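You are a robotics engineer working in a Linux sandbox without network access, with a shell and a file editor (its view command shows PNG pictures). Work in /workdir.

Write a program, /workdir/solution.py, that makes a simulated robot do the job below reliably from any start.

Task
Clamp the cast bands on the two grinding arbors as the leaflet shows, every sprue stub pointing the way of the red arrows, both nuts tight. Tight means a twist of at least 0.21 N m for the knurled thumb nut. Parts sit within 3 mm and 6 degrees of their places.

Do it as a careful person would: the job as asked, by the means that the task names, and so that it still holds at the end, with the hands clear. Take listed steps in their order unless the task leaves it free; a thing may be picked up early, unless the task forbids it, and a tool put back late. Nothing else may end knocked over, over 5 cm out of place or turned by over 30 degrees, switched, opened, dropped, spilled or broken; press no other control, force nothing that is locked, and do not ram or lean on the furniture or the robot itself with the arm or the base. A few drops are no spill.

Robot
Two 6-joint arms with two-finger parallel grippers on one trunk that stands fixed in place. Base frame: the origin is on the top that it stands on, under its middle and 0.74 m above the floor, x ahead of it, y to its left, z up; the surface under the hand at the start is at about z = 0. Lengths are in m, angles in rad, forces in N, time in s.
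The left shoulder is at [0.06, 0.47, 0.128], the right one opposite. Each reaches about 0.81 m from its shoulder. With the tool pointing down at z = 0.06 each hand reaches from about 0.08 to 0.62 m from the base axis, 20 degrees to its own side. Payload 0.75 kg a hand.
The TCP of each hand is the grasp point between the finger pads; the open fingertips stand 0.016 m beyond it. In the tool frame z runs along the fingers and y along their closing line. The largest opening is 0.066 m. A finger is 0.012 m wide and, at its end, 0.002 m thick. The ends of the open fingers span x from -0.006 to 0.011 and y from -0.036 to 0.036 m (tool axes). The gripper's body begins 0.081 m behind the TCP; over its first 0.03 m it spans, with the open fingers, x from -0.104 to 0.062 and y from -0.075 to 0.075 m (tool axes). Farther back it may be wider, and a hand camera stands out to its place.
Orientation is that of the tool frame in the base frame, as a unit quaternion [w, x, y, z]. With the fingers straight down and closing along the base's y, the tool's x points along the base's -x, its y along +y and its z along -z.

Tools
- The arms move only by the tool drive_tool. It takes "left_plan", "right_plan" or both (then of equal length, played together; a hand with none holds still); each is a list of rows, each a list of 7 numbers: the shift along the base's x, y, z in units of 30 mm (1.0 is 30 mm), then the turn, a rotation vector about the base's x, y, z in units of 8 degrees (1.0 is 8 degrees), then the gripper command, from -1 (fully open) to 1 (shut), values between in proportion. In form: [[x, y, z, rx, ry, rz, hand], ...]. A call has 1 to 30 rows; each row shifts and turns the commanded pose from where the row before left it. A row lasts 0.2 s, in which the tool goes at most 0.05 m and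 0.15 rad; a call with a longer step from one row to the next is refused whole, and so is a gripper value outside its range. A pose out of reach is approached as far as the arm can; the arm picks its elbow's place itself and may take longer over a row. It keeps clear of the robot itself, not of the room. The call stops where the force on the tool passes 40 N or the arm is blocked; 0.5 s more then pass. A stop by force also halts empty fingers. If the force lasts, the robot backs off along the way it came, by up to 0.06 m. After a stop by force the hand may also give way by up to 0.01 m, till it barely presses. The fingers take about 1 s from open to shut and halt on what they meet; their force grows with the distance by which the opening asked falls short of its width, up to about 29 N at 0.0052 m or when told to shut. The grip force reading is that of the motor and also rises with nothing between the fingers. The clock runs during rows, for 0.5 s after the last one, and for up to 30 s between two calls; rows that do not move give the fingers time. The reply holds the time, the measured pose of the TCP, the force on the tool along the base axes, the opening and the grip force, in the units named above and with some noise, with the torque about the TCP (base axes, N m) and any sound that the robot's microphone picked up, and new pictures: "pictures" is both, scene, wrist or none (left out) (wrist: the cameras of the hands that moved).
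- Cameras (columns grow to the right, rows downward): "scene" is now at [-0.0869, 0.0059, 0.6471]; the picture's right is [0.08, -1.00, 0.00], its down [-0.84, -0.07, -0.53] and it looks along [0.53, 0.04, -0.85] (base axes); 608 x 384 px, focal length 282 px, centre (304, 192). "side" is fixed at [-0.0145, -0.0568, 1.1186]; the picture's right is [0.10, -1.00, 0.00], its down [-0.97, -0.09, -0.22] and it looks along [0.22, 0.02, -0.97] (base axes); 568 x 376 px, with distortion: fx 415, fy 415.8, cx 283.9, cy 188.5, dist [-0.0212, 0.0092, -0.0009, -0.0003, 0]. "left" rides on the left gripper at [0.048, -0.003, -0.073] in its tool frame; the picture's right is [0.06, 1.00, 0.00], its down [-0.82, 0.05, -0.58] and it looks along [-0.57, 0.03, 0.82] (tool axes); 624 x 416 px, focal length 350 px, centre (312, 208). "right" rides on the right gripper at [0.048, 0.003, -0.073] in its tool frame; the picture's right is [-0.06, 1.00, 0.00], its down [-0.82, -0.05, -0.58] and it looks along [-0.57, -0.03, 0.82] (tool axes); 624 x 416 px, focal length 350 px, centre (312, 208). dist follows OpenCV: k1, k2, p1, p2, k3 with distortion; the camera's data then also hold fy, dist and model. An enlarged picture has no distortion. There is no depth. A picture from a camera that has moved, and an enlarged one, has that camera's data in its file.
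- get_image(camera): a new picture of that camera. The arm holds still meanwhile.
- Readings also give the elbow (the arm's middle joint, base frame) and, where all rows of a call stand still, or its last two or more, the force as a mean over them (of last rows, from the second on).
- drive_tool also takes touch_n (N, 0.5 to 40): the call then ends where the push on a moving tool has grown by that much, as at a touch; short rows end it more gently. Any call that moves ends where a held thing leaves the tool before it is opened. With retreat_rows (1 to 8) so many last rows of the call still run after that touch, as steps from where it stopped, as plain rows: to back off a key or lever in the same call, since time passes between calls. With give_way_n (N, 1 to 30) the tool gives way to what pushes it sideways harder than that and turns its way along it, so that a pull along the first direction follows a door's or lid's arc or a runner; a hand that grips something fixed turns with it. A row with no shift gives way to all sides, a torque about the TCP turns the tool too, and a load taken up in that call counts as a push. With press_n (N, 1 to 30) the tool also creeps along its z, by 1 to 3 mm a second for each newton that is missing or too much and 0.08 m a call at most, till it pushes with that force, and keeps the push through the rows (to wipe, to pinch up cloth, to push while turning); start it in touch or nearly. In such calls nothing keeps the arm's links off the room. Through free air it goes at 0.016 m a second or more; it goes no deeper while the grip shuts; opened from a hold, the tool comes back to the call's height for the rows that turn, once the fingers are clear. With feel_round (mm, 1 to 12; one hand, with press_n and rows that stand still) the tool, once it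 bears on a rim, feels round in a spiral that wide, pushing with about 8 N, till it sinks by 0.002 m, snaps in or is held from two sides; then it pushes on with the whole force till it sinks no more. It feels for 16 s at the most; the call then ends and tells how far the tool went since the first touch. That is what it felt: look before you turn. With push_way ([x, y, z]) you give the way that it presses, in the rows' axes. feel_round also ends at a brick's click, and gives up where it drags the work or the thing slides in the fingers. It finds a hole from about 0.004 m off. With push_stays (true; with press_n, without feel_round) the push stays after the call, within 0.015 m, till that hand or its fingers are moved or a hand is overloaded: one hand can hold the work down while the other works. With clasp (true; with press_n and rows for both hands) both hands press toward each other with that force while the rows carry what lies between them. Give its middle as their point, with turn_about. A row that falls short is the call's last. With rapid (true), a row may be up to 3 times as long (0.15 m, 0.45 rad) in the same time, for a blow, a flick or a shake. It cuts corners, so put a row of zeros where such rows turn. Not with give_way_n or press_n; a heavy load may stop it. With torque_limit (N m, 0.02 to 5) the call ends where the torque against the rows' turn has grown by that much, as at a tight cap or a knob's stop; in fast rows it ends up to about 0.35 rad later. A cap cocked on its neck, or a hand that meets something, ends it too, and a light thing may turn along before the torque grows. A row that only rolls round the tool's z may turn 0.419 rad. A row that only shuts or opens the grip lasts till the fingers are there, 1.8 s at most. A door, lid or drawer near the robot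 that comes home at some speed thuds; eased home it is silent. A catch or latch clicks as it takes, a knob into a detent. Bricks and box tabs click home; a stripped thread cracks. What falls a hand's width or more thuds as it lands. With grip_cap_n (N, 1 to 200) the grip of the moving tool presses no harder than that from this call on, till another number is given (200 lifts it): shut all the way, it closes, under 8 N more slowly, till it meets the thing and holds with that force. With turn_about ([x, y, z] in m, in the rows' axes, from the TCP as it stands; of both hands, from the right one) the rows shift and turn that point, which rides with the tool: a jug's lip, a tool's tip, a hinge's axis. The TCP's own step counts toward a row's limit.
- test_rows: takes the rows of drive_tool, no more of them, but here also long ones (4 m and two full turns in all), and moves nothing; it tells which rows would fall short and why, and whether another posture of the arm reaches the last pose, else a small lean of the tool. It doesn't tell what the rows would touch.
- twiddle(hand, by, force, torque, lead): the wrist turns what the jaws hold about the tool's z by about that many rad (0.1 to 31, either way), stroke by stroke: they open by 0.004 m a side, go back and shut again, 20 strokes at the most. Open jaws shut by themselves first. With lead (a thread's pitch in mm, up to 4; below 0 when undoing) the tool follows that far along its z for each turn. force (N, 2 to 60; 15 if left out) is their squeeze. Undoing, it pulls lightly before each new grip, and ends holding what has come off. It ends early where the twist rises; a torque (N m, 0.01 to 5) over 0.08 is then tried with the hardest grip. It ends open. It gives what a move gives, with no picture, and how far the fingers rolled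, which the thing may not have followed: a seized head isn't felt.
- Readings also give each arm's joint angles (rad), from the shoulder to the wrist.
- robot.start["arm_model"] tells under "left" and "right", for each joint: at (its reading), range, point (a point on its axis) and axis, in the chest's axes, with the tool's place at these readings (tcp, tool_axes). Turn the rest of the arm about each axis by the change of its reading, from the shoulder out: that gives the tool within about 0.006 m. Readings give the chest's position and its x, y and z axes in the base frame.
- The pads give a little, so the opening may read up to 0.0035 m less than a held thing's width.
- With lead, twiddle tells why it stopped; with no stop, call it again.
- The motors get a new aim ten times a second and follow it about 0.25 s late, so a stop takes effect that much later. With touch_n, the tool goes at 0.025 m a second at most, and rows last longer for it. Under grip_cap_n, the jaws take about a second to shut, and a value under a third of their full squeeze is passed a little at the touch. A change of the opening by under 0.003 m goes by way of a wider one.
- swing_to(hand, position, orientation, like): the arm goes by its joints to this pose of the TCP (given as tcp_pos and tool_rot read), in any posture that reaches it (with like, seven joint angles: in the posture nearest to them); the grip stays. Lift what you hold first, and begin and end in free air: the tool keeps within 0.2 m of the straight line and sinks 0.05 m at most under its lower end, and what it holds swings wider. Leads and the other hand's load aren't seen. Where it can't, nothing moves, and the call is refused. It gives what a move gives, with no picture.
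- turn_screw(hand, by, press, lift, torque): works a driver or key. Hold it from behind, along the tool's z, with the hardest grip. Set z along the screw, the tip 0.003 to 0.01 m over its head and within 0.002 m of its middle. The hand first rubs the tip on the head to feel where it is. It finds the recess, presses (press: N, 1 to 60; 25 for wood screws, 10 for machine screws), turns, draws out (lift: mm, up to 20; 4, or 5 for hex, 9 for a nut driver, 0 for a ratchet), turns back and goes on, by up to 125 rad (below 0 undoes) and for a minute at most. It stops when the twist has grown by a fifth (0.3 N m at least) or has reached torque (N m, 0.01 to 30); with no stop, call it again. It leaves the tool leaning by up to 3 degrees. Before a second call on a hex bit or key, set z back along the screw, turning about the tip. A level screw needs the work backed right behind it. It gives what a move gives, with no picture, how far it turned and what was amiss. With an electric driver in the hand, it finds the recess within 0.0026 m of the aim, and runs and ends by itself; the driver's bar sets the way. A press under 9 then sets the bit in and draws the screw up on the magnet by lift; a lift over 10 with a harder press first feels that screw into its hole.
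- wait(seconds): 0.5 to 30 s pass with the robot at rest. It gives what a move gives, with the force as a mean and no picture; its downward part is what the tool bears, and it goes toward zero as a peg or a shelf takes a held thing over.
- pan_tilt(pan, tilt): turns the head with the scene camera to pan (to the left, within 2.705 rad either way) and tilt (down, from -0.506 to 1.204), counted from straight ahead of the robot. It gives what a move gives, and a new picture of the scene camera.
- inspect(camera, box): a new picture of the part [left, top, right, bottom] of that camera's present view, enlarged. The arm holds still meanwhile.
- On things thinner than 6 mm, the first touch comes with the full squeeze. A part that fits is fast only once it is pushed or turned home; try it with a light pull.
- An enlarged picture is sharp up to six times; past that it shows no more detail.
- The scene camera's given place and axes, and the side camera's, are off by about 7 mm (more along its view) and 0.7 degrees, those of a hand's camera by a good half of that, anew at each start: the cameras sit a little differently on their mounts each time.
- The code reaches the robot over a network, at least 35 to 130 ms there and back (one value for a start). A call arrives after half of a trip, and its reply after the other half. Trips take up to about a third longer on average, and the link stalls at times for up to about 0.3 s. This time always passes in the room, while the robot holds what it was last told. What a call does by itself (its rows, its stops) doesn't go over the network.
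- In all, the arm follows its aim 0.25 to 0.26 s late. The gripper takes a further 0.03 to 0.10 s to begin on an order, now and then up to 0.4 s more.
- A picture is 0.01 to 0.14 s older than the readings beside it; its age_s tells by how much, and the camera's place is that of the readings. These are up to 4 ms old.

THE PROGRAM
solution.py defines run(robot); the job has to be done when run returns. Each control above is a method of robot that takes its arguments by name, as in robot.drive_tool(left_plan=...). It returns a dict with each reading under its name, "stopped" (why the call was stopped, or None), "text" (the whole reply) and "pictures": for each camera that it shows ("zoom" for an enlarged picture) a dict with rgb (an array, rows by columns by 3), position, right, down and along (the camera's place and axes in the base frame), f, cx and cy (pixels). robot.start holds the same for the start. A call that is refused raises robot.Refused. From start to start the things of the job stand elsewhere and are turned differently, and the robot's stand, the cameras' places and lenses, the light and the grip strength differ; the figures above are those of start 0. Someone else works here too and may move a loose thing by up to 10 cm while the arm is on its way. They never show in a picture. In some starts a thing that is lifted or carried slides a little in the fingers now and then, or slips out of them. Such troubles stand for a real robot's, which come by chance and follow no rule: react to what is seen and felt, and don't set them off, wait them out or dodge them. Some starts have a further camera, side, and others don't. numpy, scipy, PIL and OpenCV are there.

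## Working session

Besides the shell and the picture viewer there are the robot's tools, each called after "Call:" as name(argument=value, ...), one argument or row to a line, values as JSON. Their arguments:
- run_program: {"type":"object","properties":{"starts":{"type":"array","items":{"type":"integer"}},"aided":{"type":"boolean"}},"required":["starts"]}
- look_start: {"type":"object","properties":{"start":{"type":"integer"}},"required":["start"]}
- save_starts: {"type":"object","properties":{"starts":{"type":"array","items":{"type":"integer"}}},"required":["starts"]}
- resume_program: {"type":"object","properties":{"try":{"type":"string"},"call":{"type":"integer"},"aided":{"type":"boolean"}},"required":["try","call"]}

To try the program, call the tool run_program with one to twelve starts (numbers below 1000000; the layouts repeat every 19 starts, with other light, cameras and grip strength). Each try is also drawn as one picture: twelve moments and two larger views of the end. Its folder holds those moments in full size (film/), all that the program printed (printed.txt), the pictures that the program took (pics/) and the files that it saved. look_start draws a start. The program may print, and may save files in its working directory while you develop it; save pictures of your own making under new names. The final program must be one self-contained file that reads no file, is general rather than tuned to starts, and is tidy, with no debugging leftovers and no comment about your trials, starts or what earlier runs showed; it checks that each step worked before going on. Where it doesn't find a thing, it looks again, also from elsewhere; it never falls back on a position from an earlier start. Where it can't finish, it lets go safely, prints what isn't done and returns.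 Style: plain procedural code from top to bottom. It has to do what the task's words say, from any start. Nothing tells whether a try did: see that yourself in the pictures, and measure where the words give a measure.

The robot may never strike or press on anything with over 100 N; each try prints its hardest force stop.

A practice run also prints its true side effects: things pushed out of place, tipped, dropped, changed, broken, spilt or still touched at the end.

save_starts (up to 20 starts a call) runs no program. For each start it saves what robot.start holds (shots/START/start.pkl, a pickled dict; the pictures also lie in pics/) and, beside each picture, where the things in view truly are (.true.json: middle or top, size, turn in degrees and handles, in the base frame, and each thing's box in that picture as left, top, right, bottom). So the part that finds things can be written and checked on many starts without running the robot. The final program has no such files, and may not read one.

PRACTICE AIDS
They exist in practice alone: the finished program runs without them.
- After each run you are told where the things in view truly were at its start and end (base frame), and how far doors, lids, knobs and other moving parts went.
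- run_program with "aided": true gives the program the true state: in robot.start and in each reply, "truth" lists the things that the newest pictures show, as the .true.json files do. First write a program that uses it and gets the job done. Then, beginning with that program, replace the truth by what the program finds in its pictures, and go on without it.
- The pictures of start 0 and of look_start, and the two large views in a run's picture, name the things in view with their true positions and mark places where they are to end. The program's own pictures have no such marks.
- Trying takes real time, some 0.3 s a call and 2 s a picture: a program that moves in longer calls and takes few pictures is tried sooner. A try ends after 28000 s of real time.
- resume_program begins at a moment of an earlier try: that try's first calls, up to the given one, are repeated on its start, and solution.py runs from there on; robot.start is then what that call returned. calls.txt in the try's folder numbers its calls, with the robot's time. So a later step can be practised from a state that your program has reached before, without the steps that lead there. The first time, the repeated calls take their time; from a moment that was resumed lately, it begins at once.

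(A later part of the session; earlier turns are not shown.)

```bash
cd /workdir && cat src/d_motion.py src/e_survey.py
```

```text
# ---------------------------------------------------------------- moving

def note(arm, reply):
    arm["joints"] = np.array(reply[arm["hand"] + "_joint angles"])[JOINTS]
    arm["gap"] = reply[arm["hand"] + "_finger_gap"]
    return reply


def spot_of(arm):
    tool = true_tool(arm, arm["joints"], arm["errors"])
    roll = arm["side"] * (arm["joints"][5] - arm["joints"][0])
    return np.r_[carried(tool, [0, 0, TIP]), roll + wrapped(heading(tool[:, 1]) - np.pi / 2 - roll), np.arcsin(tool[2, 0])]


def sagged(arm, joints):
    """The aim at which the joints would rest at these angles if they had no stiction."""
    aim = joints + arm["droop"]
    aim[1] -= 0.05 * (apart(chain(arm, joints)[0][:3, 3], arm["shoulder"]) - 0.4)
    return aim


def aim_for(arm, spot):
    """The joint angles to aim at for this spot."""
    azimuth = heading(spot[:2] - arm["shoulder"][:2])
    seed = np.array([-arm["side"] * azimuth, 0.2, 1.6, 0, 1.35, arm["side"] * (spot[3] - azimuth)])
    return sagged(arm, joints_for(arm, tool_at(spot), seed, arm["errors"]))


def swing(robot, arm, spot):
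    """Goes by the joints through free air. This also makes the commanded pose known again."""
    aim = aim_for(arm, spot)
    pose = chain(arm, aim)[0]
    x, y, z, w = Rotation.from_matrix(pose[:3, :3]).as_quat()
    note(arm, robot.swing_to(hand=arm["hand"], position=pose[:3, 3].tolist(), orientation=[w, x, y, z],
                             like=np.insert(aim, 2, 0).tolist()))
    arm["aim"] = aim


def rows_of(arm, steps):
    grip = float(np.clip(1 - 2 * arm["opening"] / OPEN, -1, 1))
    return [[*(step[:3] / 0.03).tolist(), *(step[3:] / (8 * DEGREE)).tolist(), grip] for step in steps]


def can_go_down_to(robot, arm, spot):
    """Checks the joints' ranges, and asks the robot whether the arm would meet its own body at or just beside the spot."""
    above = way_between(arm, spot_of(arm), over(spot, TRAVEL + 0.05), 4)
    round_it = [spot + np.array([x, y, -6, 0, 0]) * MM for x, y in ((0, 0), (4, 0), (0, 4), (-4, 0), (0, -4))]
    aims = [aim_for(arm, one) for one in (*above, *round_it)]
    if aims[-1][4] < 0.35 or np.any(np.abs(aims[-1] - arm["range"].mean(1)) > np.ptp(arm["range"], axis=1) / 2 - 0.05):
        return False
    poses = [chain(arm, aim)[0] for aim in (arm["aim"], *aims)]
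    reply = robot.test_rows(**{arm["hand"] + "_plan": rows_of(arm, [difference(b, a) for a, b in zip(poses, poses[1:])])})
    #T if 'fall short' in reply['text']: tr('test',spot*[1000,1000,1000,57.3,57.3],reply['text'][20:110])
    short = re.search(r"(\d+) \(row", reply["text"])
    return short is None or int(short[1]) <= len(above)


def send(robot, arm, steps, **options):
    rows = rows_of(arm, steps)
    for first in range(0, len(rows), 30):
        reply = note(arm, robot.drive_tool(**{arm["hand"] + "_plan": rows[first:first + 30]}, **options))
        if reply["stopped"]:
            arm["aim"] = sagged(arm, arm["joints"])
            break
    return reply


def way_between(arm, start, goal, count):
    """Spots on an arc round the shoulder. A straight way would cut in and throw the elbow back at the wall."""
    centre = arm["shoulder"][:2]
    ends = [np.r_[apart(spot, centre), heading(spot[:2] - centre), spot[2:]] for spot in (start, goal)]
    radius, azimuth, z, yaw, lean = np.linspace(*ends, count + 1)[1:].T
    return np.c_[centre[0] + radius * np.cos(azimuth), centre[1] + radius * np.sin(azimuth), z, yaw, lean]


def glide(robot, arm, goal, pace=0.03, free=True):
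    """Moves to the goal, each joint's aim leading by its stiction. Returns what is left of the way."""
    start, joints, aim = spot_of(arm), arm["joints"], arm["aim"]
    count = int(max(np.linalg.norm((goal - start)[:3]) / pace, np.linalg.norm((goal - start)[3:]) / 0.125)) + 1
    resting, ways, steps = joints, np.zeros(6), []
    for spot in way_between(arm, start, goal, count):
        joints = joints_for(arm, tool_at(spot), joints, arm["errors"])
        moving = np.abs(joints - resting) > np.array([0.5, 0.5, 0.7, 1.5, 1.5, 3]) * 0.001
        ways = np.where(moving, np.sign(joints - resting), ways)
        resting = np.where(moving, joints, resting)
        ahead = np.where(moving, sagged(arm, resting) + ways * arm["stiction"], aim)
        step = difference(chain(arm, ahead)[0], chain(arm, aim)[0])
        pieces = int(max(np.linalg.norm(step[:3]) / 0.048, np.linalg.norm(step[3:]) / 0.145)) + 1
        steps += [step / pieces] * pieces
        aim = ahead
    arm["aim"] = aim
    if not send(robot, arm, steps + [np.zeros(6)])["stopped"] and free:
        lead = aim - sagged(arm, arm["joints"])
        trailing = np.where(ways != 0, lead - ways * arm["stiction"], lead - np.clip(lead, -arm["stiction"], arm["stiction"]))
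        if np.abs(trailing[:3]).max() > 0.02 or np.abs(trailing).max() > 0.04:
            #T tr('RESYNC',trailing*1000)
            arm["aim"] = aim - trailing
        else:
            trailing = np.clip(trailing, -0.008, 0.008)
            arm["droop"] = np.clip(arm["droop"] + 0.35 * trailing, DROOP - 0.008, DROOP + 0.008)
            arm["stiction"] = np.clip(arm["stiction"] + 0.2 * ways * trailing, 0.4 * STICTION, 1.6 * STICTION)
    #T keep('glide',hand=arm['hand'],aim=aim,q=arm['joints'],want=joints,ways=ways,count=count,free=free,droop=arm['droop'],st=arm['stiction'],dist=np.linalg.norm((goal-start)[:3]))
    return goal - spot_of(arm)


def settle(robot, arm, goal, pace, across, upward):
    """Glides to the goal, and again while the hand rests farther off it than allowed."""
    for attempt in range(5):
        left = glide(robot, arm, goal, pace)
        there = np.linalg.norm(left[:2]) < across and abs(left[2]) < upward and abs(left[3]) < 0.8 * DEGREE
        if there or (attempt > 0 and np.linalg.norm(left[:3]) > 6 * MM):
            break
    return left


def set_opening(robot, arm, opening):
    if opening != arm["opening"]:
        arm["opening"] = opening
        send(robot, arm, [np.zeros(6)] * 3)


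def roll(robot, arm, angle, rate, sink=0.0, **options):
    """Turns the wrist alone, counter-clockwise as seen from above, and lets the aim sink meanwhile."""
    pose, count = chain(arm, arm["aim"])[0], int(abs(angle) / rate) + 1
    step = np.r_[pose[:3, 2] * sink, -pose[:3, 2] * angle]
    arm["aim"] = joints_for(arm, nudged(pose, step), arm["aim"] + [0, 0, 0, 0, 0, arm["side"] * angle], np.zeros(16))
    return send(robot, arm, [step / count] * count, rapid=rate > 0.14, **options)


def picture_of(robot, camera):
    return robot.get_image(camera=camera)["pictures"][camera]


def enlarged(robot, camera, view, point, power):
    size = np.array(view["rgb"].shape[1::-1])
    middle = np.clip(project(view, point), size / power / 2, size - size / power / 2)
    box = np.round(np.r_[middle - size / power / 2, middle + size / power / 2]).astype(int)
    return robot.inspect(camera=camera, box=box.tolist())["pictures"]["zoom"]


def close_view(robot, arm, point, width):
    """An enlarged picture of the hand's camera that spans about this width round the point."""
    view = dict(arm["lens"], pose=true_camera(arm, arm["joints"], arm["errors"]))
    distance = np.linalg.norm(view["pose"][:3, 3] - point)
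    power = np.clip(view["rgb"].shape[0] * distance / (view["f"] * width), 1, 5)
    return hand_view(arm, enlarged(robot, arm["hand"], view, point, power))


# ---------------------------------------------------------------- the bench

def park(robot, shop, arm):
    if not arm["parked"]:
        spot = spot_at([0.33, 0.43 * arm["side"]], 0.17 if "aim" in arm else 0.28, 0)
        if "aim" in arm:
            rise(robot, arm)
            travel(robot, shop, arm, spot)
        swing(robot, arm, spot)
        arm["parked"] = True


def find_leaflet(view):
    """The outline that the leaflet covers on the table as this camera sees it, and the ends of its lower edge."""
    points = grid([0.36, 0], (0.26, 0.5), 2 * MM, 0)
    dimmest = sample(view["rgb"], project(view, points)).min(2)
    _, labels, stats, _ = cv2.connectedComponentsWithStats((dimmest > 1.7 * np.median(dimmest[:100])).astype(np.uint8))
    if len(stats) < 2 or stats[1:, cv2.CC_STAT_AREA].max() < 1000:
        return None, None
    paper = points[labels == 1 + stats[1:, cv2.CC_STAT_AREA].argmax()][:, :2].astype(np.float32)
    hull = cv2.approxPolyDP(cv2.convexHull(paper), 5 * MM, True)[:, 0]
    sides = [(a, b) for a, b in zip(hull, np.roll(hull, -1, 0)) if a[0] + b[0] < 2 * hull[:, 0].mean()]
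    return hull, max(sides, key=lambda side: abs(side[0][1] - side[1][1]))


def find_plate(robot, shop):
    """Fixes the plate's pose, and from it the scene camera's error and white balance."""
    for pan in (0, 0.25, -0.25):
        head = view_of(robot.pan_tilt(pan=pan, tilt=1.2)["pictures"]["scene"])
        head["hidden"] = np.zeros(head["rgb"].shape[:2], np.uint8)
        hull = find_leaflet(head)[0]
        if hull is not None:
            cv2.fillPoly(head["hidden"], [np.round(project(head, np.c_[hull, np.zeros(len(hull))])).astype(np.int32)], 255)
        plate = plate_match(head, [0.25, 0], (0.25, 0.3), 2 * MM, np.arange(-40, 41, 5) * DEGREE)
        close = view_of(enlarged(robot, "scene", head, plate[:3, 3], 5))
        plate = plate_match(close, plate[:3, 3], (0.08, 0.1), MM, heading(plate[:, 0]) + np.arange(-6, 7, 2) * DEGREE)
        outline = plate_outline(carried(np.linalg.inv(plate), close["pose"][:3, 3]))
        step, _, support = track(close, outline, plate, variances(0.01, 0.015, 0.012, 0.03), (4, 3, 2, 1.5, 1, 1))
        #T tr('plate',nudged(plate,step)[:3,3],support); keep('plate',view=close,head=head['rgb'].astype(np.uint8))
        if support > 0.55:
            seen = nudged(plate, step)
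            shop["plate"] = level([*seen[:2, 3], 0], heading(seen[:, 0]))
            shop["arbors"] = carried(shop["plate"], ARBORS)
            shop["correction"], shop["gains"] = shop["plate"] @ np.linalg.inv(seen), white_balance(close, seen)
            return
    raise RuntimeError("the plate with the arbors was not found")


def scene_view(shop, picture):
    view = view_of(picture, shop["gains"])
    return dict(view, pose=shop["correction"] @ view["pose"])


def could_lie_at(shop, view, kind, place):
    """False for the robot, for drawings on the leaflet and for whatever is on an arbor."""
    sight = np.array([at_height(view, place, z) for z in np.arange(0.02, 0.105, 0.005)])
    margin = 25 * MM if kind.endswith("collar") else 5 * MM
    return (min(apart(sight, arbor).min() for arbor in shop["arbors"]) > 0.016 and apart(place, [0, 0]) > 0.06
            and all(apart(place, arm["shoulder"]) > 0.17 for arm in shop["arms"])
            and (shop["paper"] is None or cv2.pointPolygonTest(shop["paper"], tuple(map(float, place[:2])), True) < -margin))


def sightings(shop, view, middle, half):
    """The parts still needed that seem to lie in this stretch of the picture."""
    found = []
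    for kind in sorted(set(shop["needed"])):
        image, step = likeness(view, kind, 0.6), 2 * MM if kind == "bar" else MM
        points = grid(middle, np.add(half, 0.07 if kind == "bar" else 0.016), step, levels_of(kind)[0])
        yaws = np.arange(0, 180, 5) * DEGREE
        if kind == "bar":
            scores = bar_scores(view, image, points, step, yaws)
        else:
            scores = np.array([round_scores(view, image, kind, points, step), 0.8 * blob_scores(view, image, kind, points, step)])
        score = scores.max(0)
        for row, column in np.argwhere((score > 0.2) & (score == ndimage.maximum_filter(score, 25))):
            place = points[row, column]
            if could_lie_at(shop, view, kind, place + [0, 0, SHAPES[kind][2]]):
                found.append(dict(kind=kind, pose=level(place, yaws[scores[:, row, column].argmax()]), score=score[row, column]))
    return found


def take_stock(shop, found):
    """Keeps the best sighting at each place, and no more of a kind than are needed. Places tried in vain count less."""
    shop["parts"] = []
    for part in found:
        misses = sum(part["kind"] == kind and apart(part["pose"][:3, 3], place) < 0.012 for kind, place in shop["misses"])
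        part["worth"] = part["score"] * 0.6 ** misses
    for part in sorted(found, key=lambda part: -part["worth"]):
        kind, place = part["kind"], part["pose"][:3, 3]
        if (part["worth"] > 0.18 and sum(other["kind"] == kind for other in shop["parts"]) < shop["needed"].count(kind)
                and all(apart(place, other["pose"][:3, 3]) > 0.018 for other in shop["parts"])):
            shop["parts"].append(part)
    #T tr('stock',*['%s(%d,%d)%.2f'%(p['kind'][:5],*(p['pose'][:2,3]*1000),p['score']) for p in sorted(shop['parts'],key=lambda p:p['kind'])])


def survey(robot, shop):
    """With both arms out of the way, maps the loose parts and the free table from the head's camera."""
    for arm in shop["arms"]:
        park(robot, shop, arm)
    if "plate" not in shop:
        find_plate(robot, shop)
    head = scene_view(shop, picture_of(robot, "scene"))
    shop["paper"], shop["paper edge"] = find_leaflet(head)
    found = []
    for x, power in ((0.36, 3.0), (0.07, 2.4)):
        for y in (0.28, 0, -0.28):
            view = scene_view(shop, enlarged(robot, "scene", head, np.array([x, y, 0]), power))
            found += sightings(shop, view, (x, y), (0.17, 0.18))
            #T keep('tile',view=view,middle=(x,y))
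    take_stock(shop, found)
    points = grid([0.2, 0], (0.3, 0.46), 4 * MM, 0)
    covered = sample(likeness(head, "table", 0.6), project(head, points)) < 0.25
    shop["clutter"] = points[cv2.morphologyEx(covered.astype(np.uint8), cv2.MORPH_OPEN, np.ones((2, 2), np.uint8)) > 0]
    #T keep('shop',shop={k:v for k,v in shop.items() if k!='arms'},view=head)


# ---------------------------------------------------------------- room to move

def column(place, radius, low, high):
    return np.vstack([arc([*place[:2], z], radius, count=10)[:, :3] for z in np.linspace(low, high, int((high - low) / 0.012) + 2)])


def obstacles(shop, spare=None, radius=0.0):
    """Points on all that the hand must not touch, less those within the radius round one place."""
    points = [shop["clutter"] + [0, 0, PLATE_TOP]]
    points += [column([0.005 - 0.18 * z, 0], 0.026, z, z) for z in np.arange(0.02, 0.4, 0.02)] + [column([0, 0], 0.052, 0.02, 0.02)]
    for arbor in shop["arbors"]:
        points += [column(arbor, 0.014, SEAT, CONE_TOP), column(arbor, 0.008, CONE_TOP, STUD_TOP)]
    points += [column(place, 0.011, POST_TOP, POST_TOP) for place in shop["posts"]]
    for part in shop["parts"]:
        top = part["pose"][2, 3] + SHAPES[part["kind"]][2]
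        for x in np.linspace(-0.048, 0.048, 9) if part["kind"] == "bar" else [0]:
            points.append(column(carried(part["pose"], [x, 0, 0]), SHAPES[part["kind"]][0], top - 0.006, top))
    if shop["paper"] is not None:
        edge = line([*shop["paper edge"][0], 0], [*shop["paper edge"][1], 0], 30, 0)[:, :3]
        points += [edge + [0.3 * z, 0, z] for z in np.arange(0, 0.26, 0.015)]
    points = np.vstack(points)
    return points if spare is None else points[apart(points, spare) > radius]


def room(arm, points, spot, opening):
    """How far the hand at this spot stays from the points; -1 if the arm cannot be there."""
    axes = tool_at(spot)[:3, :3]
    way = spot[:3] - WRIST * axes[:, 2] - arm["shoulder"]
    if np.linalg.norm(way) > REACH or apart(way, [0, 0]) < 0.12 or abs(spot[3] - heading(way)) > arm["range"][5, 1] - 0.1:
        return -1.0
    near = points[(apart(points, spot) < 0.16 + 0.2 * abs(spot[4])) & (points[:, 2] > spot[2] - 2 * MM)] - spot[:3]
    x, y, z = (near @ axes * [1, 1, -1]).T[..., None]
    widths = HAND[:, 2] + opening / 2 * (np.arange(len(HAND)) < 3)
    outside = np.maximum([np.maximum(HAND[:, 0] - x, x - HAND[:, 1]), np.abs(y) - widths, np.maximum(HAND[:, 3] - z, z - HAND[:, 4])], 0)
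    return np.linalg.norm(outside, axis=0).min(initial=0.04)


def yaws_like(yaw):
    return np.add.outer(wrapped(yaw), 2 * np.pi * np.array([-1, 0, 1])).ravel()


def best_yaw(arm, points, place, opening, yaws, near):
    """Of these yaws, the one nearest to a given one that leaves the hand enough room."""
    return max(yaws, key=lambda yaw: min(room(arm, points, np.r_[place, yaw, 0], opening), 0.015) - 0.001 * abs(yaw - near))


def rise(robot, arm):
    spot = spot_of(arm)
    if spot[2] < TRAVEL - 0.008:
        glide(robot, arm, over(spot), 0.02)


def travel(robot, shop, arm, goal):
    """Goes over the studs to the goal, by the clearest of a few ways. A held part is not carried over an arbor."""
    start, points = spot_of(arm), obstacles(shop)
    points = points[points[:, 2] > TRAVEL - 0.012]
    ways = [[goal], [np.r_[start[:3], goal[3:]], goal], [np.r_[goal[:3], start[3:]], goal]]
    for x in (-0.09, -0.045, 0.045, 0.09):
        for y in (0.06, 0.2):
            before, after = (spot_at(carried(shop["plate"], [x, y * arm["side"], 0]), TRAVEL, end[3]) for end in (start, goal))
            ways += [[before, goal], [after, goal], [before, after, goal]]
    best, best_merit = None, -np.inf
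    for way in ways:
        legs = [(a, b, max(apart(a, b) / 0.03, abs(b[3] - a[3]) / 0.125)) for a, b in zip([start] + way, way)]
        merit = -0.0001 * sum(rows + 4 for _, _, rows in legs)
        if merit + 0.02 <= best_merit:
            continue
        spots = np.vstack([way_between(arm, a, b, int(1.5 * rows) + 1) for a, b, rows in legs])
        clear = min(0.02, *(room(arm, points, spot, arm["opening"]) for spot in spots))
        if arm["opening"] == 0:
            clear = min(clear, max(0.008, min(apart(spots, arbor).min() for arbor in shop["arbors"]) - 0.008))
        if merit + clear > best_merit:
            best, best_merit = way, merit + clear
    #T tr('travel',len(best),best_merit)
    for spot in best:
        glide(robot, arm, spot)


def bring_in(robot, shop, arm):
    """Makes this the only arm over the bench."""
    for other in shop["arms"]:
        if other is not arm:
            park(robot, shop, other)
    arm["parked"] = False


def search(robot, shop):
    """Looks over the bench with both hands' cameras, for what is hidden from the head's."""
    found, points = list(shop["parts"]), obstacles(shop)
    x, y = shop["plate"][:2, 3]
    for arm in shop["arms"]:
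        bring_in(robot, shop, arm)
        for place, yaw in (([x, y + 0.05 * arm["side"]], 0), ([x, y + 0.05 * arm["side"]], -2.6), ([0.36, 0.2 * arm["side"]], 0),
                           ([0.3, 0.38 * arm["side"]], 0), ([0.12, 0.2 * arm["side"]], 0), ([-0.02, 0.22 * arm["side"]], -0.5)):
            yaw = best_yaw(arm, points, [*place, TRAVEL], arm["opening"], ALL_YAWS, yaw * arm["side"])
            if room(arm, points, spot_at(place, TRAVEL, yaw), arm["opening"]) > 0.01:
                travel(robot, shop, arm, spot_at(place, TRAVEL, yaw))
                view = hand_view(arm, picture_of(robot, arm["hand"]))
                found += sightings(shop, view, place, (0.16, 0.16))
                #T keep('search',view=view)
    take_stock(shop, found)


def calibrate(robot, shop, arm):
    """Learns the arm's errors and its camera's place from views of the plate and of its own fingers."""
    plate, points, fingers, gains = shop["plate"], obstacles(shop), False, []
    for views in (((0, 0.07, 0.16, 0), (0, 0.06, 0.12, 45), (-0.02, 0.03, 0.118, 0), (0, 0.04, 0.12, -80), (0, 0.04, 0.12, -140)),
                  ((0, 0.03, 0.14, -110), (0, 0.05, 0.14, -45), (-0.01, 0.0, 0.14, 0), (0, 0.04, 0.14, 25))):
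        pictures = []
        for x, y, z, yaw in views:
            spot = spot_at(carried(plate, [x, y * arm["side"], 0]), z, heading(plate[:, 0]) + arm["side"] * yaw * DEGREE)
            away = np.array([0.2, 0.47 * arm["side"]]) - spot[:2]
            while room(arm, points, spot, OPEN) < 0.015 and apart(spot, plate[:3, 3]) < 0.15:
                spot[:2] += 0.01 * away / np.linalg.norm(away)
            if room(arm, points, spot, OPEN) >= 0.015:
                travel(robot, shop, arm, spot)
                pictures.append(picture_of(robot, arm["hand"]))
        #T keep('cal0',arm=dict(arm),pictures=pictures,plate=plate)
        fingers = fingers or (len(pictures) > 2 and learn_from_fingers(arm, pictures))
        for searching in (True, False):
            for picture in list(pictures):
                if learn_from_plate(arm, hand_view(arm, picture), plate, searching):
                    gains.append(white_balance(hand_view(arm, picture), plate))
                    pictures = [other for other in pictures if other is not picture]
        #T e=arm['errors'];tr('cal',fingers,len(gains),len(pictures),np.degrees(e[:6]),e[6],e[7:13]*1000,np.degrees(e[13:]));keep('cal',arm=dict(arm))
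        if fingers and len(gains) > 3:
            break
    if not fingers or len(gains) < 3:
        raise RuntimeError(f"the {arm['hand']} hand's camera could not be checked against the plate")
    arm["gains"] = np.median(gains, 0)
```

```bash
cd /workdir && cat src/c_find.py src/c_tumbled.py dev.py exp.py
```

```text
# ---------------------------------------------------------------- finding the parts

def likeness(view, kind, blur=0.8):
    """From 0 to 1, how much each pixel has the kind's colour. On a log scale, shadows change only the lightness."""
    r, g, b = np.moveaxis(np.log(cv2.GaussianBlur(view["rgb"], (0, 0), blur) + 6), -1, 0)
    red, yellow, saturation_leeway, hue_leeway, light, light_leeway = COLOURS[kind]
    saturation = np.hypot(red, yellow)
    along, across = ((r - g) * red + (g - b) * yellow) / saturation, ((g - b) * red - (r - g) * yellow) / saturation
    across = across * np.clip(saturation / np.maximum(along, 1e-3), 1, 2 if saturation > 0.1 else 1)
    off = ((along - saturation) / saturation_leeway) ** 2 + (across / hue_leeway) ** 2 + (((r + g + b) / 3 - light) / light_leeway) ** 2
    return np.exp(-off / 2).astype(np.float32)


def shifted(image, offset):
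    matrix = np.array([[1, 0, -offset[1]], [0, 1, -offset[0]]], np.float32)
    return cv2.warpAffine(image, matrix, image.shape[::-1], borderMode=cv2.BORDER_REPLICATE)


def round_scores(view, image, kind, points, step):
    """How well a round part stands out on all sides if it stood at each of the grid's points."""
    outer, bore, height, _, rise = SHAPES[kind]
    top, foot = (sample(image, project(view, points + [0, 0, z])) for z in (height - rise / 3, rise / 3))
    towards = view["pose"][:2, 3] - points[..., :2]
    contrasts = []
    for angle in np.arange(16) * np.pi / 8:
        out = np.array([np.cos(angle), np.sin(angle)])
        beside = np.where(towards @ out > 0, *(shifted(plane, out * (outer + 1.3 * MM) / step) for plane in (foot, top)))
        contrasts.append(shifted(top, out * (outer - MM) / step) - beside)
    score = np.sort(contrasts, 0)[:-2].mean(0)
    within = np.mean([shifted(top, arm * 0.0075 / step if kind == "nut" else arm * 0.5 * bore / step) for arm in arc(0, 1, count=8)[:, :2]], 0)
    if kind == "nut":
        score = np.minimum(score, within - 0.2)
    elif kind == "yellow band":
        score = score - within
    return score * in_sight(view, project(view, points + [0, 0, height]))


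def blob_scores(view, image, kind, points, step):
    """How well a patch of the part's colour and size stands out at each of the grid's points, whatever its shape."""
    pixels = project(view, points + [0, 0, SHAPES[kind][2] / 2])
    return stand_out(sample(image, pixels), in_sight(view, pixels), [arc(0, SHAPES[kind][0] + MM)[:, :2]], 0, step, 5 * MM)


def bar_scores(view, image, points, step, yaws):
    pixels = project(view, points + [0, 0, SHAPES["bar"][2]])
    plane, seen = sample(image, pixels), in_sight(view, pixels)
    return np.array([stand_out(plane, seen, [bar_corners()], yaw, step, 7 * MM) for yaw in yaws])


def match_part(view, image, kind, around, reach):
    """The best match of the part within reach of a pose and at its height. Gives a level pose and its score."""
    step = 0.8 * MM if kind == "bar" else 0.45 * MM
    points = grid(around[:2, 3], (reach + (0.07 if kind == "bar" else 0.016),) * 2, step, around[2, 3])
    yaws = heading(around[:, 0]) + (np.arange(-9, 10, 1.5) * DEGREE if kind == "bar" else np.zeros(1))
    scores = bar_scores(view, image, points, step, yaws) if kind == "bar" else round_scores(view, image, kind, points, step)[None]
    pose, score = best_of(points, yaws, scores * (apart(points, around[:3, 3]) < reach))
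    pose[2, 3] = around[2, 3]
    return pose, score


def fit_part(view, image, kind, pose, spread, on_arbor=False):
    """Fits the part's outline to the picture's edges, starting once from those of its colour. Gives pose and support."""
    eye = carried(np.linalg.inv(pose), view["pose"][:3, 3])
    outline = part_outline(kind, eye)
    if on_arbor:
        outline = outline[outline[:, :2] @ eye[:2] > -0.3 * SHAPES[kind][0] * apart(eye, [0, 0])]
    tinted = dict(view, rgb=np.dstack([100 * image] * 3))
    starts = [track(first, outline, pose, spread, (1.2, 0.8, 0.5))[0] for first in (tinted, view)]
    step, _, support = max((track(view, outline, pose, spread, (0.3, 0.25), start) for start in starts), key=lambda fit: fit[2])
    return nudged(pose, step), support


def along_stub(view, image, kind, pose):
    """The band's pose turned so that its x runs along the sprue stub, and how clearly the stub shows."""
    outer, _, height, _, _ = SHAPES[kind]
    angles = np.arange(720) * np.pi / 360
    out = np.c_[np.cos(angles), np.sin(angles), 0 * angles]
    across = np.cross([0, 0, 1], out)
    spine = (outer + np.linspace(1.8, 3.6, 5)[:, None, None] * MM) * out + [0, 0, height / 2]
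    pixels = [project(view, carried(pose, spine + offset * MM * across)) for offset in (-2.4, -1.8, -0.8, 0, 0.8, 1.8, 2.4)]
    strips = np.array([sample(image, p).mean(0) for p in pixels])
    middle = strips[2:5].mean(0)
    contrast = np.minimum(middle - strips[:2].mean(0), middle - strips[5:].mean(0))
    contrast = ndimage.gaussian_filter1d(contrast * np.all([in_sight(view, p) for p in pixels[1:-1]], (0, 1)), 2, mode="wrap")
    return pose @ level([0, 0, 0], angles[contrast.argmax()]), contrast.max()


# ---------------------------------------------------------------- parts that have fallen

@lru_cache(None)
def pieces_of(kind):
    """Points on the surface of each convex piece of the part, from below up."""
    outer, _, height, bulge, rise = SHAPES[kind]
    if kind == "bar":
        return [np.array([[x, y, z] for x, y in bar_corners() for z in (0, height)])]
    drums = [(BOSS[0], 0, BOSS[1]), (outer, BOSS[1], height)] if kind == "nut" else [(outer, 0, height)]
    return [np.vstack([arc([0, 0, z], radius - inset * bulge, count=40)[:, :3]
                       for z, inset in ((low, 0.6), (low + 0.5 * rise, 0), (high - 0.5 * rise, 0), (high, 0.6))])
            for radius, low, high in drums]


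def middle_of(kind, pose):
    """The middle of what the fingers grip."""
    return carried(pose, [0, 0, (SHAPES[kind][2] + (BOSS[1] if kind == "nut" else 0)) / 2])


def foot_of(kind, pose):
    return carried(pose, np.vstack(pieces_of(kind)))[:, 2].min()


def top_of(kind, pose):
    return carried(pose, np.vstack(pieces_of(kind)))[:, 2].max()


def tilt_of(pose):
    return np.arccos(np.clip(pose[2, 2], -1, 1))


def lies_flat(kind, pose):
    return tilt_of(pose) < (3 if kind == "bar" else 10) * DEGREE


def shadow_of(view, pose, points, z):
    """The points' hull as the camera sees it against the level z, and which of them make it."""
    flat = at_height(view, carried(pose, points), z)[:, :2].astype(np.float32)
    hull = cv2.convexHull(flat, returnPoints=False)[:, 0]
    return flat[hull], hull


def inside(view, pose, rows, polygon, z):
    flat = at_height(view, carried(pose, rows[:, :3]), z)[:, :2]
    return np.array([cv2.pointPolygonTest(polygon, tuple(point), True) for point in flat])


def fallen_outline(view, kind, pose):
    """The edges of a part in any attitude that the camera sees."""
    outer, bore, height, bulge, _ = SHAPES[kind]
    eye, z = carried(np.linalg.inv(pose), view["pose"][:3, 3]), pose[2, 3]
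    edges, nearer = [], None
    for piece in pieces_of(kind)[::1 if eye[2] < BOSS[1] else -1]:
        polygon, hull = shadow_of(view, pose, piece, z)
        lengths = np.cumsum(apart(polygon, np.roll(polygon, 1, 0)))
        marks = np.arange(0, lengths[-1], lengths[-1] / 60)
        before, point, after = (np.array([np.interp(marks + offset, lengths, c, period=lengths[-1]) for c in piece[hull].T]).T
                                for offset in (-0.5 * MM, 0, 0.5 * MM))
        rows = np.hstack([point, (after - before) / MM])
        edges.append(rows if nearer is None else rows[inside(view, pose, rows, nearer, z) < -0.5 * MM])
        nearer = polygon
    if kind != "bar" and abs(eye[2] - height / 2) > 0.25 * np.linalg.norm(eye):
        near, far = (height, 0) if eye[2] > 0 else (0, height)
        mouth, far_end = arc([0, 0, near], bore, count=36), arc([0, 0, far], bore, count=36)
        edges.append(mouth)
        if kind != "nut":
            edges.append(far_end[inside(view, pose, far_end, shadow_of(view, pose, mouth[:, :3], z)[0], z) > 0.7 * MM])
        faces = [(BOSS[0], 0), (outer, BOSS[1])] if kind == "nut" and near == 0 else [(outer, near)]
        if kind not in BANDS and apart(eye, [0, 0]) > 0.2 * np.linalg.norm(eye):
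            edges += [arc([0, 0, at], radius - 0.3 * bulge, heading(eye), 1.0, 12) for radius, at in faces]
    return np.vstack(edges)


@lru_cache(None)
def attitudes_of(kind):
    if kind == "bar":
        return [rotation([0, 0, yaw]) @ rotation([roll, 0, 0]) for yaw in np.arange(0, 180, 4) * DEGREE for roll in (0, np.pi / 2)]
    tilts = np.arange(0, 181 if kind == "nut" else 91, 15) * DEGREE
    return [rotation([0, 0, yaw]) @ rotation([0, tilt, 0])
            for tilt in tilts for yaw in np.linspace(0, 2 * np.pi, int(24 * np.sin(tilt)) + 1, endpoint=False)]


def match_fallen(view, image, kind, around, reach):
    """For each attitude and a few heights, the pose within reach that matches the part's colour best, with its score."""
    step, size = (1.5 * MM, 0.07) if kind == "bar" else (0.7 * MM, 0.018)
    image, matches = cv2.GaussianBlur(image, (0, 0), 1), []
    for z in (0.009, 0.024):
        centre = at_height(view, around, z)
        points = grid(centre[:2], (reach + size,) * 2, step, z)
        pixels = project(view, points)
        plane, near = sample(image, pixels) * in_sight(view, pixels), apart(points, centre) < reach
        for axes in attitudes_of(kind):
            pose = frame(centre - middle_of(kind, frame(0, axes)), axes)
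            polygons = [shadow_of(view, pose, piece, z)[0] - centre[:2] for piece in pieces_of(kind)]
            mouths = [shadow_of(view, pose, arc([0, 0, end], SHAPES[kind][1])[:, :3], z)[0] for end in (0, SHAPES[kind][2])]
            area, hole = cv2.intersectConvexConvex(*(1000 * mouth for mouth in mouths))
            holes = [hole[:, 0] / 1000 - centre[:2]] if area > 4 and kind != "bar" else []
            scores = filtered(plane, np.subtract(*stencils(polygons, step, 3 * step, holes))) * near
            cell = np.unravel_index(scores.argmax(), scores.shape)
            matches.append((scores[cell], frame(pose[:3, 3] + points[cell] - centre, axes)))
    return sorted(matches, key=lambda match: -match[0])


def locate_fallen(view, image, kind, around, reach):
    """The pose in any attitude that explains most edges, with its score and support."""
    tinted, fits = dict(view, rgb=np.dstack([100 * image] * 3)), []
    for score, start in match_fallen(view, image, kind, around, reach)[:80 if kind == "nut" else 30]:
        sight = start[:3, 3] - view["pose"][:3, 3]
        spread = variances(1.5 * MM, 1.5 * MM, 0.12, 0.12)
        spread[:3, :3] += np.outer(sight, sight) * 0.05 ** 2
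        for first in (tinted, view):
            pose = start
            for source, reaches in ((first, (1.0, 0.7)), (view, (0.5, 0.35)), (view, (0.3, 0.25))):
                outline = fallen_outline(view, kind, pose)
                step, _, support = track(source, outline, pose, spread, reaches)
                pose = nudged(pose, step)
            fits.append(((support - 0.25) * np.sqrt(len(outline) / 100) + 0.5 * score, pose, score, support))
    _, pose, score, support = max(fits, key=lambda fit: fit[0])
    if kind != "nut" and pose[2, 2] < 0:
        pose = pose @ frame([0, 0, SHAPES[kind][2]], np.diag([1, -1, -1]))
    return pose, score, support


def face_relief(view, pose):
    """How strongly, on most sides, an edge runs round within the top of a nut that is taken to stand upright."""
    radii = np.arange(6.2, 11.2, 0.1)[:, None, None] * MM
    points = radii * arc(0, 1, count=48)[:, :3] + [0, 0, SHAPES["nut"][2]]
    light = np.log(sample(cv2.GaussianBlur(view["rgb"][..., :2].mean(2), (0, 0), 0.7), project(view, carried(pose, points))) + 10)
    light = ndimage.gaussian_filter(light, (1.5, 0.5), mode=("nearest", "wrap"))
    return np.median(np.abs(light[6:] - light[:-6]).max(0))


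def levels_of(kind):
    """The heights at which the part may stand, the usual one first."""
    return {"nut": (0, PLATE_TOP), "bar": (REST_TOP, 0)}.get(kind, (POST_TOP, PLATE_TOP, 0))


def locate_upright(view, image, kind, around, reach):
    """The level pose that fits the part best, with its score and support."""
    half, fits = np.array([0, 0, SHAPES[kind][2] / 2]), []
    for z in levels_of(kind):
        start = level(at_height(view, carried(around, half), z + half[2]) - half, heading(around[:, 0]))
        pose, score = match_part(view, image, kind, start, reach)
        pose, support = fit_part(view, image, kind, pose, variances(3 * MM, 2.5 * MM, 0.004, 0.03))
        usual = abs(z - around[2, 3]) < 5 * MM
        merit = support + 0.3 * score - 0.02 * abs(pose[2, 3] - z) / MM + 0.08 * usual
        pose[:3, 3] = at_height(view, pose[:3, 3], np.clip(pose[2, 3], z - 2.5 * MM, z + 2.5 * MM))
        fits.append((merit, pose, score, support))
    return max(fits, key=lambda fit: fit[0])[1:]


def locate(view, kind, around, reach):
    """The pose of a part that lies within reach of the given one, or None."""
    image = likeness(view, kind, 1.0)
    pose, score, support = locate_upright(view, image, kind, around, reach)
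    if kind == "nut" and face_relief(view, pose) > 0.07:
        support = 0
    #T tr('upright',kind,pose[:3,3]*1000,'score',score,'sup',support)
    if support < 0.8:
        fallen, fallen_score, fallen_support = locate_fallen(view, image, kind, middle_of(kind, around), reach)
        #T tr('fallen',middle_of(kind,fallen)*1000,'tilt',tilt_of(fallen)*57.3,heading(fallen[:,2])*57.3,'foot',foot_of(kind,fallen)*1000,'score',fallen_score,'sup',fallen_support)
        if support < 0.5 or (kind != "nut" and tilt_of(fallen) > FALLEN and fallen_support > support + 0.05):
            pose, score, support = fallen, fallen_score, fallen_support
    #T keep('locate',view=view,kind=kind,T=pose,around=around,reach=reach)
    if score < 0.2 or support < 0.45 or not -0.02 < foot_of(kind, pose) < 0.04:
        return None
    if kind in BANDS and lies_flat(kind, pose):
        pose, clarity = along_stub(view, image, kind, pose)
        #T tr('stub',heading(pose[:,0])*57.3,clarity); LOG[-1][1]['T']=pose
        if clarity < 0.1:
            return None
    return pose



# ---- development wrapper
import pickle, traceback, time as _time
np.set_printoptions(precision=4, suppress=True, linewidth=200)
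LOG=[];TR=[]
def tr(*a):
    TR.append(' '.join(str(np.round(x,4)) if isinstance(x,(float,np.floating,np.ndarray)) else str(x) for x in a))
def keep(tag,**k):
    LOG.append((tag,k))
def pack(x):
    if isinstance(x,dict): return {k:pack(v) for k,v in x.items()}
    if isinstance(x,list): return [pack(v) for v in x]
    if isinstance(x,np.ndarray) and x.ndim>1 and min(x.shape[:2])>300:
        if x.ndim==2: return ('IMG',cv2.imencode('.png',x.astype(np.uint8))[1].tobytes())
        return ('IMG',cv2.imencode('.jpg',np.clip(x+0.5*(x.dtype!=np.uint8),0,255).astype(np.uint8),[1,93,cv2.IMWRITE_JPEG_SAMPLING_FACTOR,cv2.IMWRITE_JPEG_SAMPLING_FACTOR_444])[1].tobytes())
    return x
class Rec:
    def __init__(s,r): s.r=r; s.start=r.start; s.Refused=r.Refused; s.n=0; s.last={}
    def __getattr__(s,name):
        def f(**k):
            try: r=getattr(s.r,name)(**k)
            except s.Refused as e: tr('REFUSED',name,e); raise
            s.n+=1; s.last=r
            if 'time_s' in r and name!='get_image':
                h=k.get('hand') or ('left' if 'left_plan' in k else 'right')
                extra=[l for l in r['text'].split('\n') if not l.startswith(('left','right','chest','head','time','stop'))]
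                tr('  #%d %.1f'%(s.n,r['time_s']),name[:5],h[0],'F',r[h+'_contact_force'],'T',r[h+'_ft_torque'][2],'gap',r[h+'_finger_gap'],r[h+'_grip_force'],r['stopped'] or '',*extra)
            return r
        return f
_glide=glide
def glide(robot,arm,goal,*a,**k):
    l=_glide(robot,arm,goal,*a,**k); TR[-1 if TR[-1].startswith('  #') else -2]+=' | to %s left %s'%(np.round(goal*[1000,1000,1000,57.3,57.3],1),np.round(l*[1000,1000,1000,57.3,57.3],1)); return l
_run=run
def run(robot):
    t=_time.process_time()
    try: _run(Rec(robot))
    except Exception: s=traceback.format_exc(); tr(s); print(s[-600:])
    tr('cpu',_time.process_time()-t)
    pickle.dump([(t,pack(k)) for t,k in LOG],open('log.pkl','wb')); open('trace.txt','w').write('\n'.join(TR)+'\n')
def true_of(robot,cam,kind,place):
    r=robot.get_image(camera=cam);return [t for t in r['truth'] if all(w in t['name'] for w in kind.split()) and 'centre' in t]
def run(robot):
    shop = dict(arms=[new_arm(robot.start, hand) for hand in HANDS], needed=[kind for step in STEPS for kind in step], misses=[])
    shop["bad grips"] = []
    rng=np.random.default_rng(int(robot.start['left_tcp_pos'][0]*1e4))
    survey(robot,shop)
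    for arm in shop["arms"]:
        bring_in(robot, shop, arm); calibrate(robot, shop, arm)
    parts=sorted(shop['parts'],key=lambda p:(p['kind'] not in('nut','small collar','large collar','bar'),rng.random()))[:11]
    parts.sort(key=lambda p:p['pose'][1,3])
    for part in parts:
      try:
        kind=part['kind'];shop['parts']=[p for p in shop['parts'] if p is not part];place=part['pose'][:3,3]
        arm=max(shop['arms'],key=lambda a:-apart(a['shoulder'],place));tr('=====',kind,arm['hand'])
        bring_in(robot,shop,arm)
        pose=find_from_above(robot,shop,arm,kind,part['pose'])
        if pose is None: continue
        before=true_of(robot,arm['hand'],kind,place);t0=min(before,key=lambda t:apart(t['centre'],pose[:3,3]));off=carried(pose,[0,0,SHAPES[kind][2]/2])-t0['centre']
        yaws=plan_grip(robot,shop,arm,kind,pose,pose,True)
        if yaws is None: continue
        held=take(robot,shop,arm,kind,pose,yaws[0])
        if held is not None:
            s=spot_of(arm);s[4]=rng.uniform(-0.6,0.6) if kind=='nut' or 'collar' in kind else rng.uniform(-0.3,0.3)
            if room(arm,obstacles(shop),s,0.03)>0.015: glide(robot,arm,s)
        let_go(robot,arm,kind);glide(robot,arm,spot_at(spot_of(arm),TRAVEL,spot_of(arm)[3]))
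        after=true_of(robot,'scene',kind,place)+true_of(robot,arm['hand'],kind,place)
        others=[t for t in before if t is not t0]
        after=[t for t in after if all(apart(t['centre'],o['centre'])>0.004 for o in others)]
        t1=min(after,key=lambda t:apart(t['centre'],t0['centre']));c=np.array(t1['centre'])+off
        tr('DROP',kind,t0['centre'],t1['centre'],t1['tilt'],t1['foot_top_z'])
        points=obstacles(shop,c,0.02);yaws=ALL_YAWS
        for k in range(2):
            yaw=best_yaw(arm,points[points[:,2]>0.04],np.r_[c[:2],0.04],opening_for(kind),yaws,spot_of(arm)[3]);yaws=yaws[np.abs(wrapped(yaws-yaw))>1.2]
            s=spot_at(c+rng.normal(0,0.004,3),TRAVEL,yaw)
            if room(arm,points,s,arm['opening'])<0.005: continue
            travel(robot,shop,arm,s)
            keep('tumbled',view=close_view(robot,arm,c,0.156 if kind=='bar' else 0.092),kind=kind,c=c,t=t1,far=True)
            s=spot_at(c,max(0.042,t1['foot_top_z'][1]+0.016),yaw)
            if k==1 and room(arm,points,s,arm['opening'])>0.005:
                glide(robot,arm,s,0.02);keep('tumbled',view=close_view(robot,arm,c,0.118 if kind=='bar' else 0.054),kind=kind,c=c,t=t1,far=False);rise(robot,arm)
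        shop['parts'].append(dict(kind=kind,pose=level([*c[:2],t1['foot_top_z'][0]]),score=1,worth=1))
      except Exception: tr(traceback.format_exc());let_go(robot,arm,kind)
    survey(robot,shop)
    keep('truth',t=robot.get_image(camera='scene')['truth'],off=off)
    for arm in shop['arms']:
        bring_in(robot,shop,arm);pts=obstacles(shop)
        for place,yaw in (([0.36,0.42*arm['side']],0),([0.36,0.42*arm['side']],1.57),([0.25,0.2*arm['side']],0.5),([0.25,0.2*arm['side']],-2*arm['side'])):
            for lean in (0,0.6,-0.7,0):
                s=spot_at(place,0.125,yaw,lean);q=aim_for(arm,s)
                if room(arm,pts,s,0.04)>0.02 and (q>arm['range'][:,0]+0.05).all() and (q<arm['range'][:,1]-0.05).all():
                    tr('LEAN',s,q);travel(robot,shop,arm,s);glide(robot,arm,s+[0,0,0.02,0,0]);glide(robot,arm,s)
```

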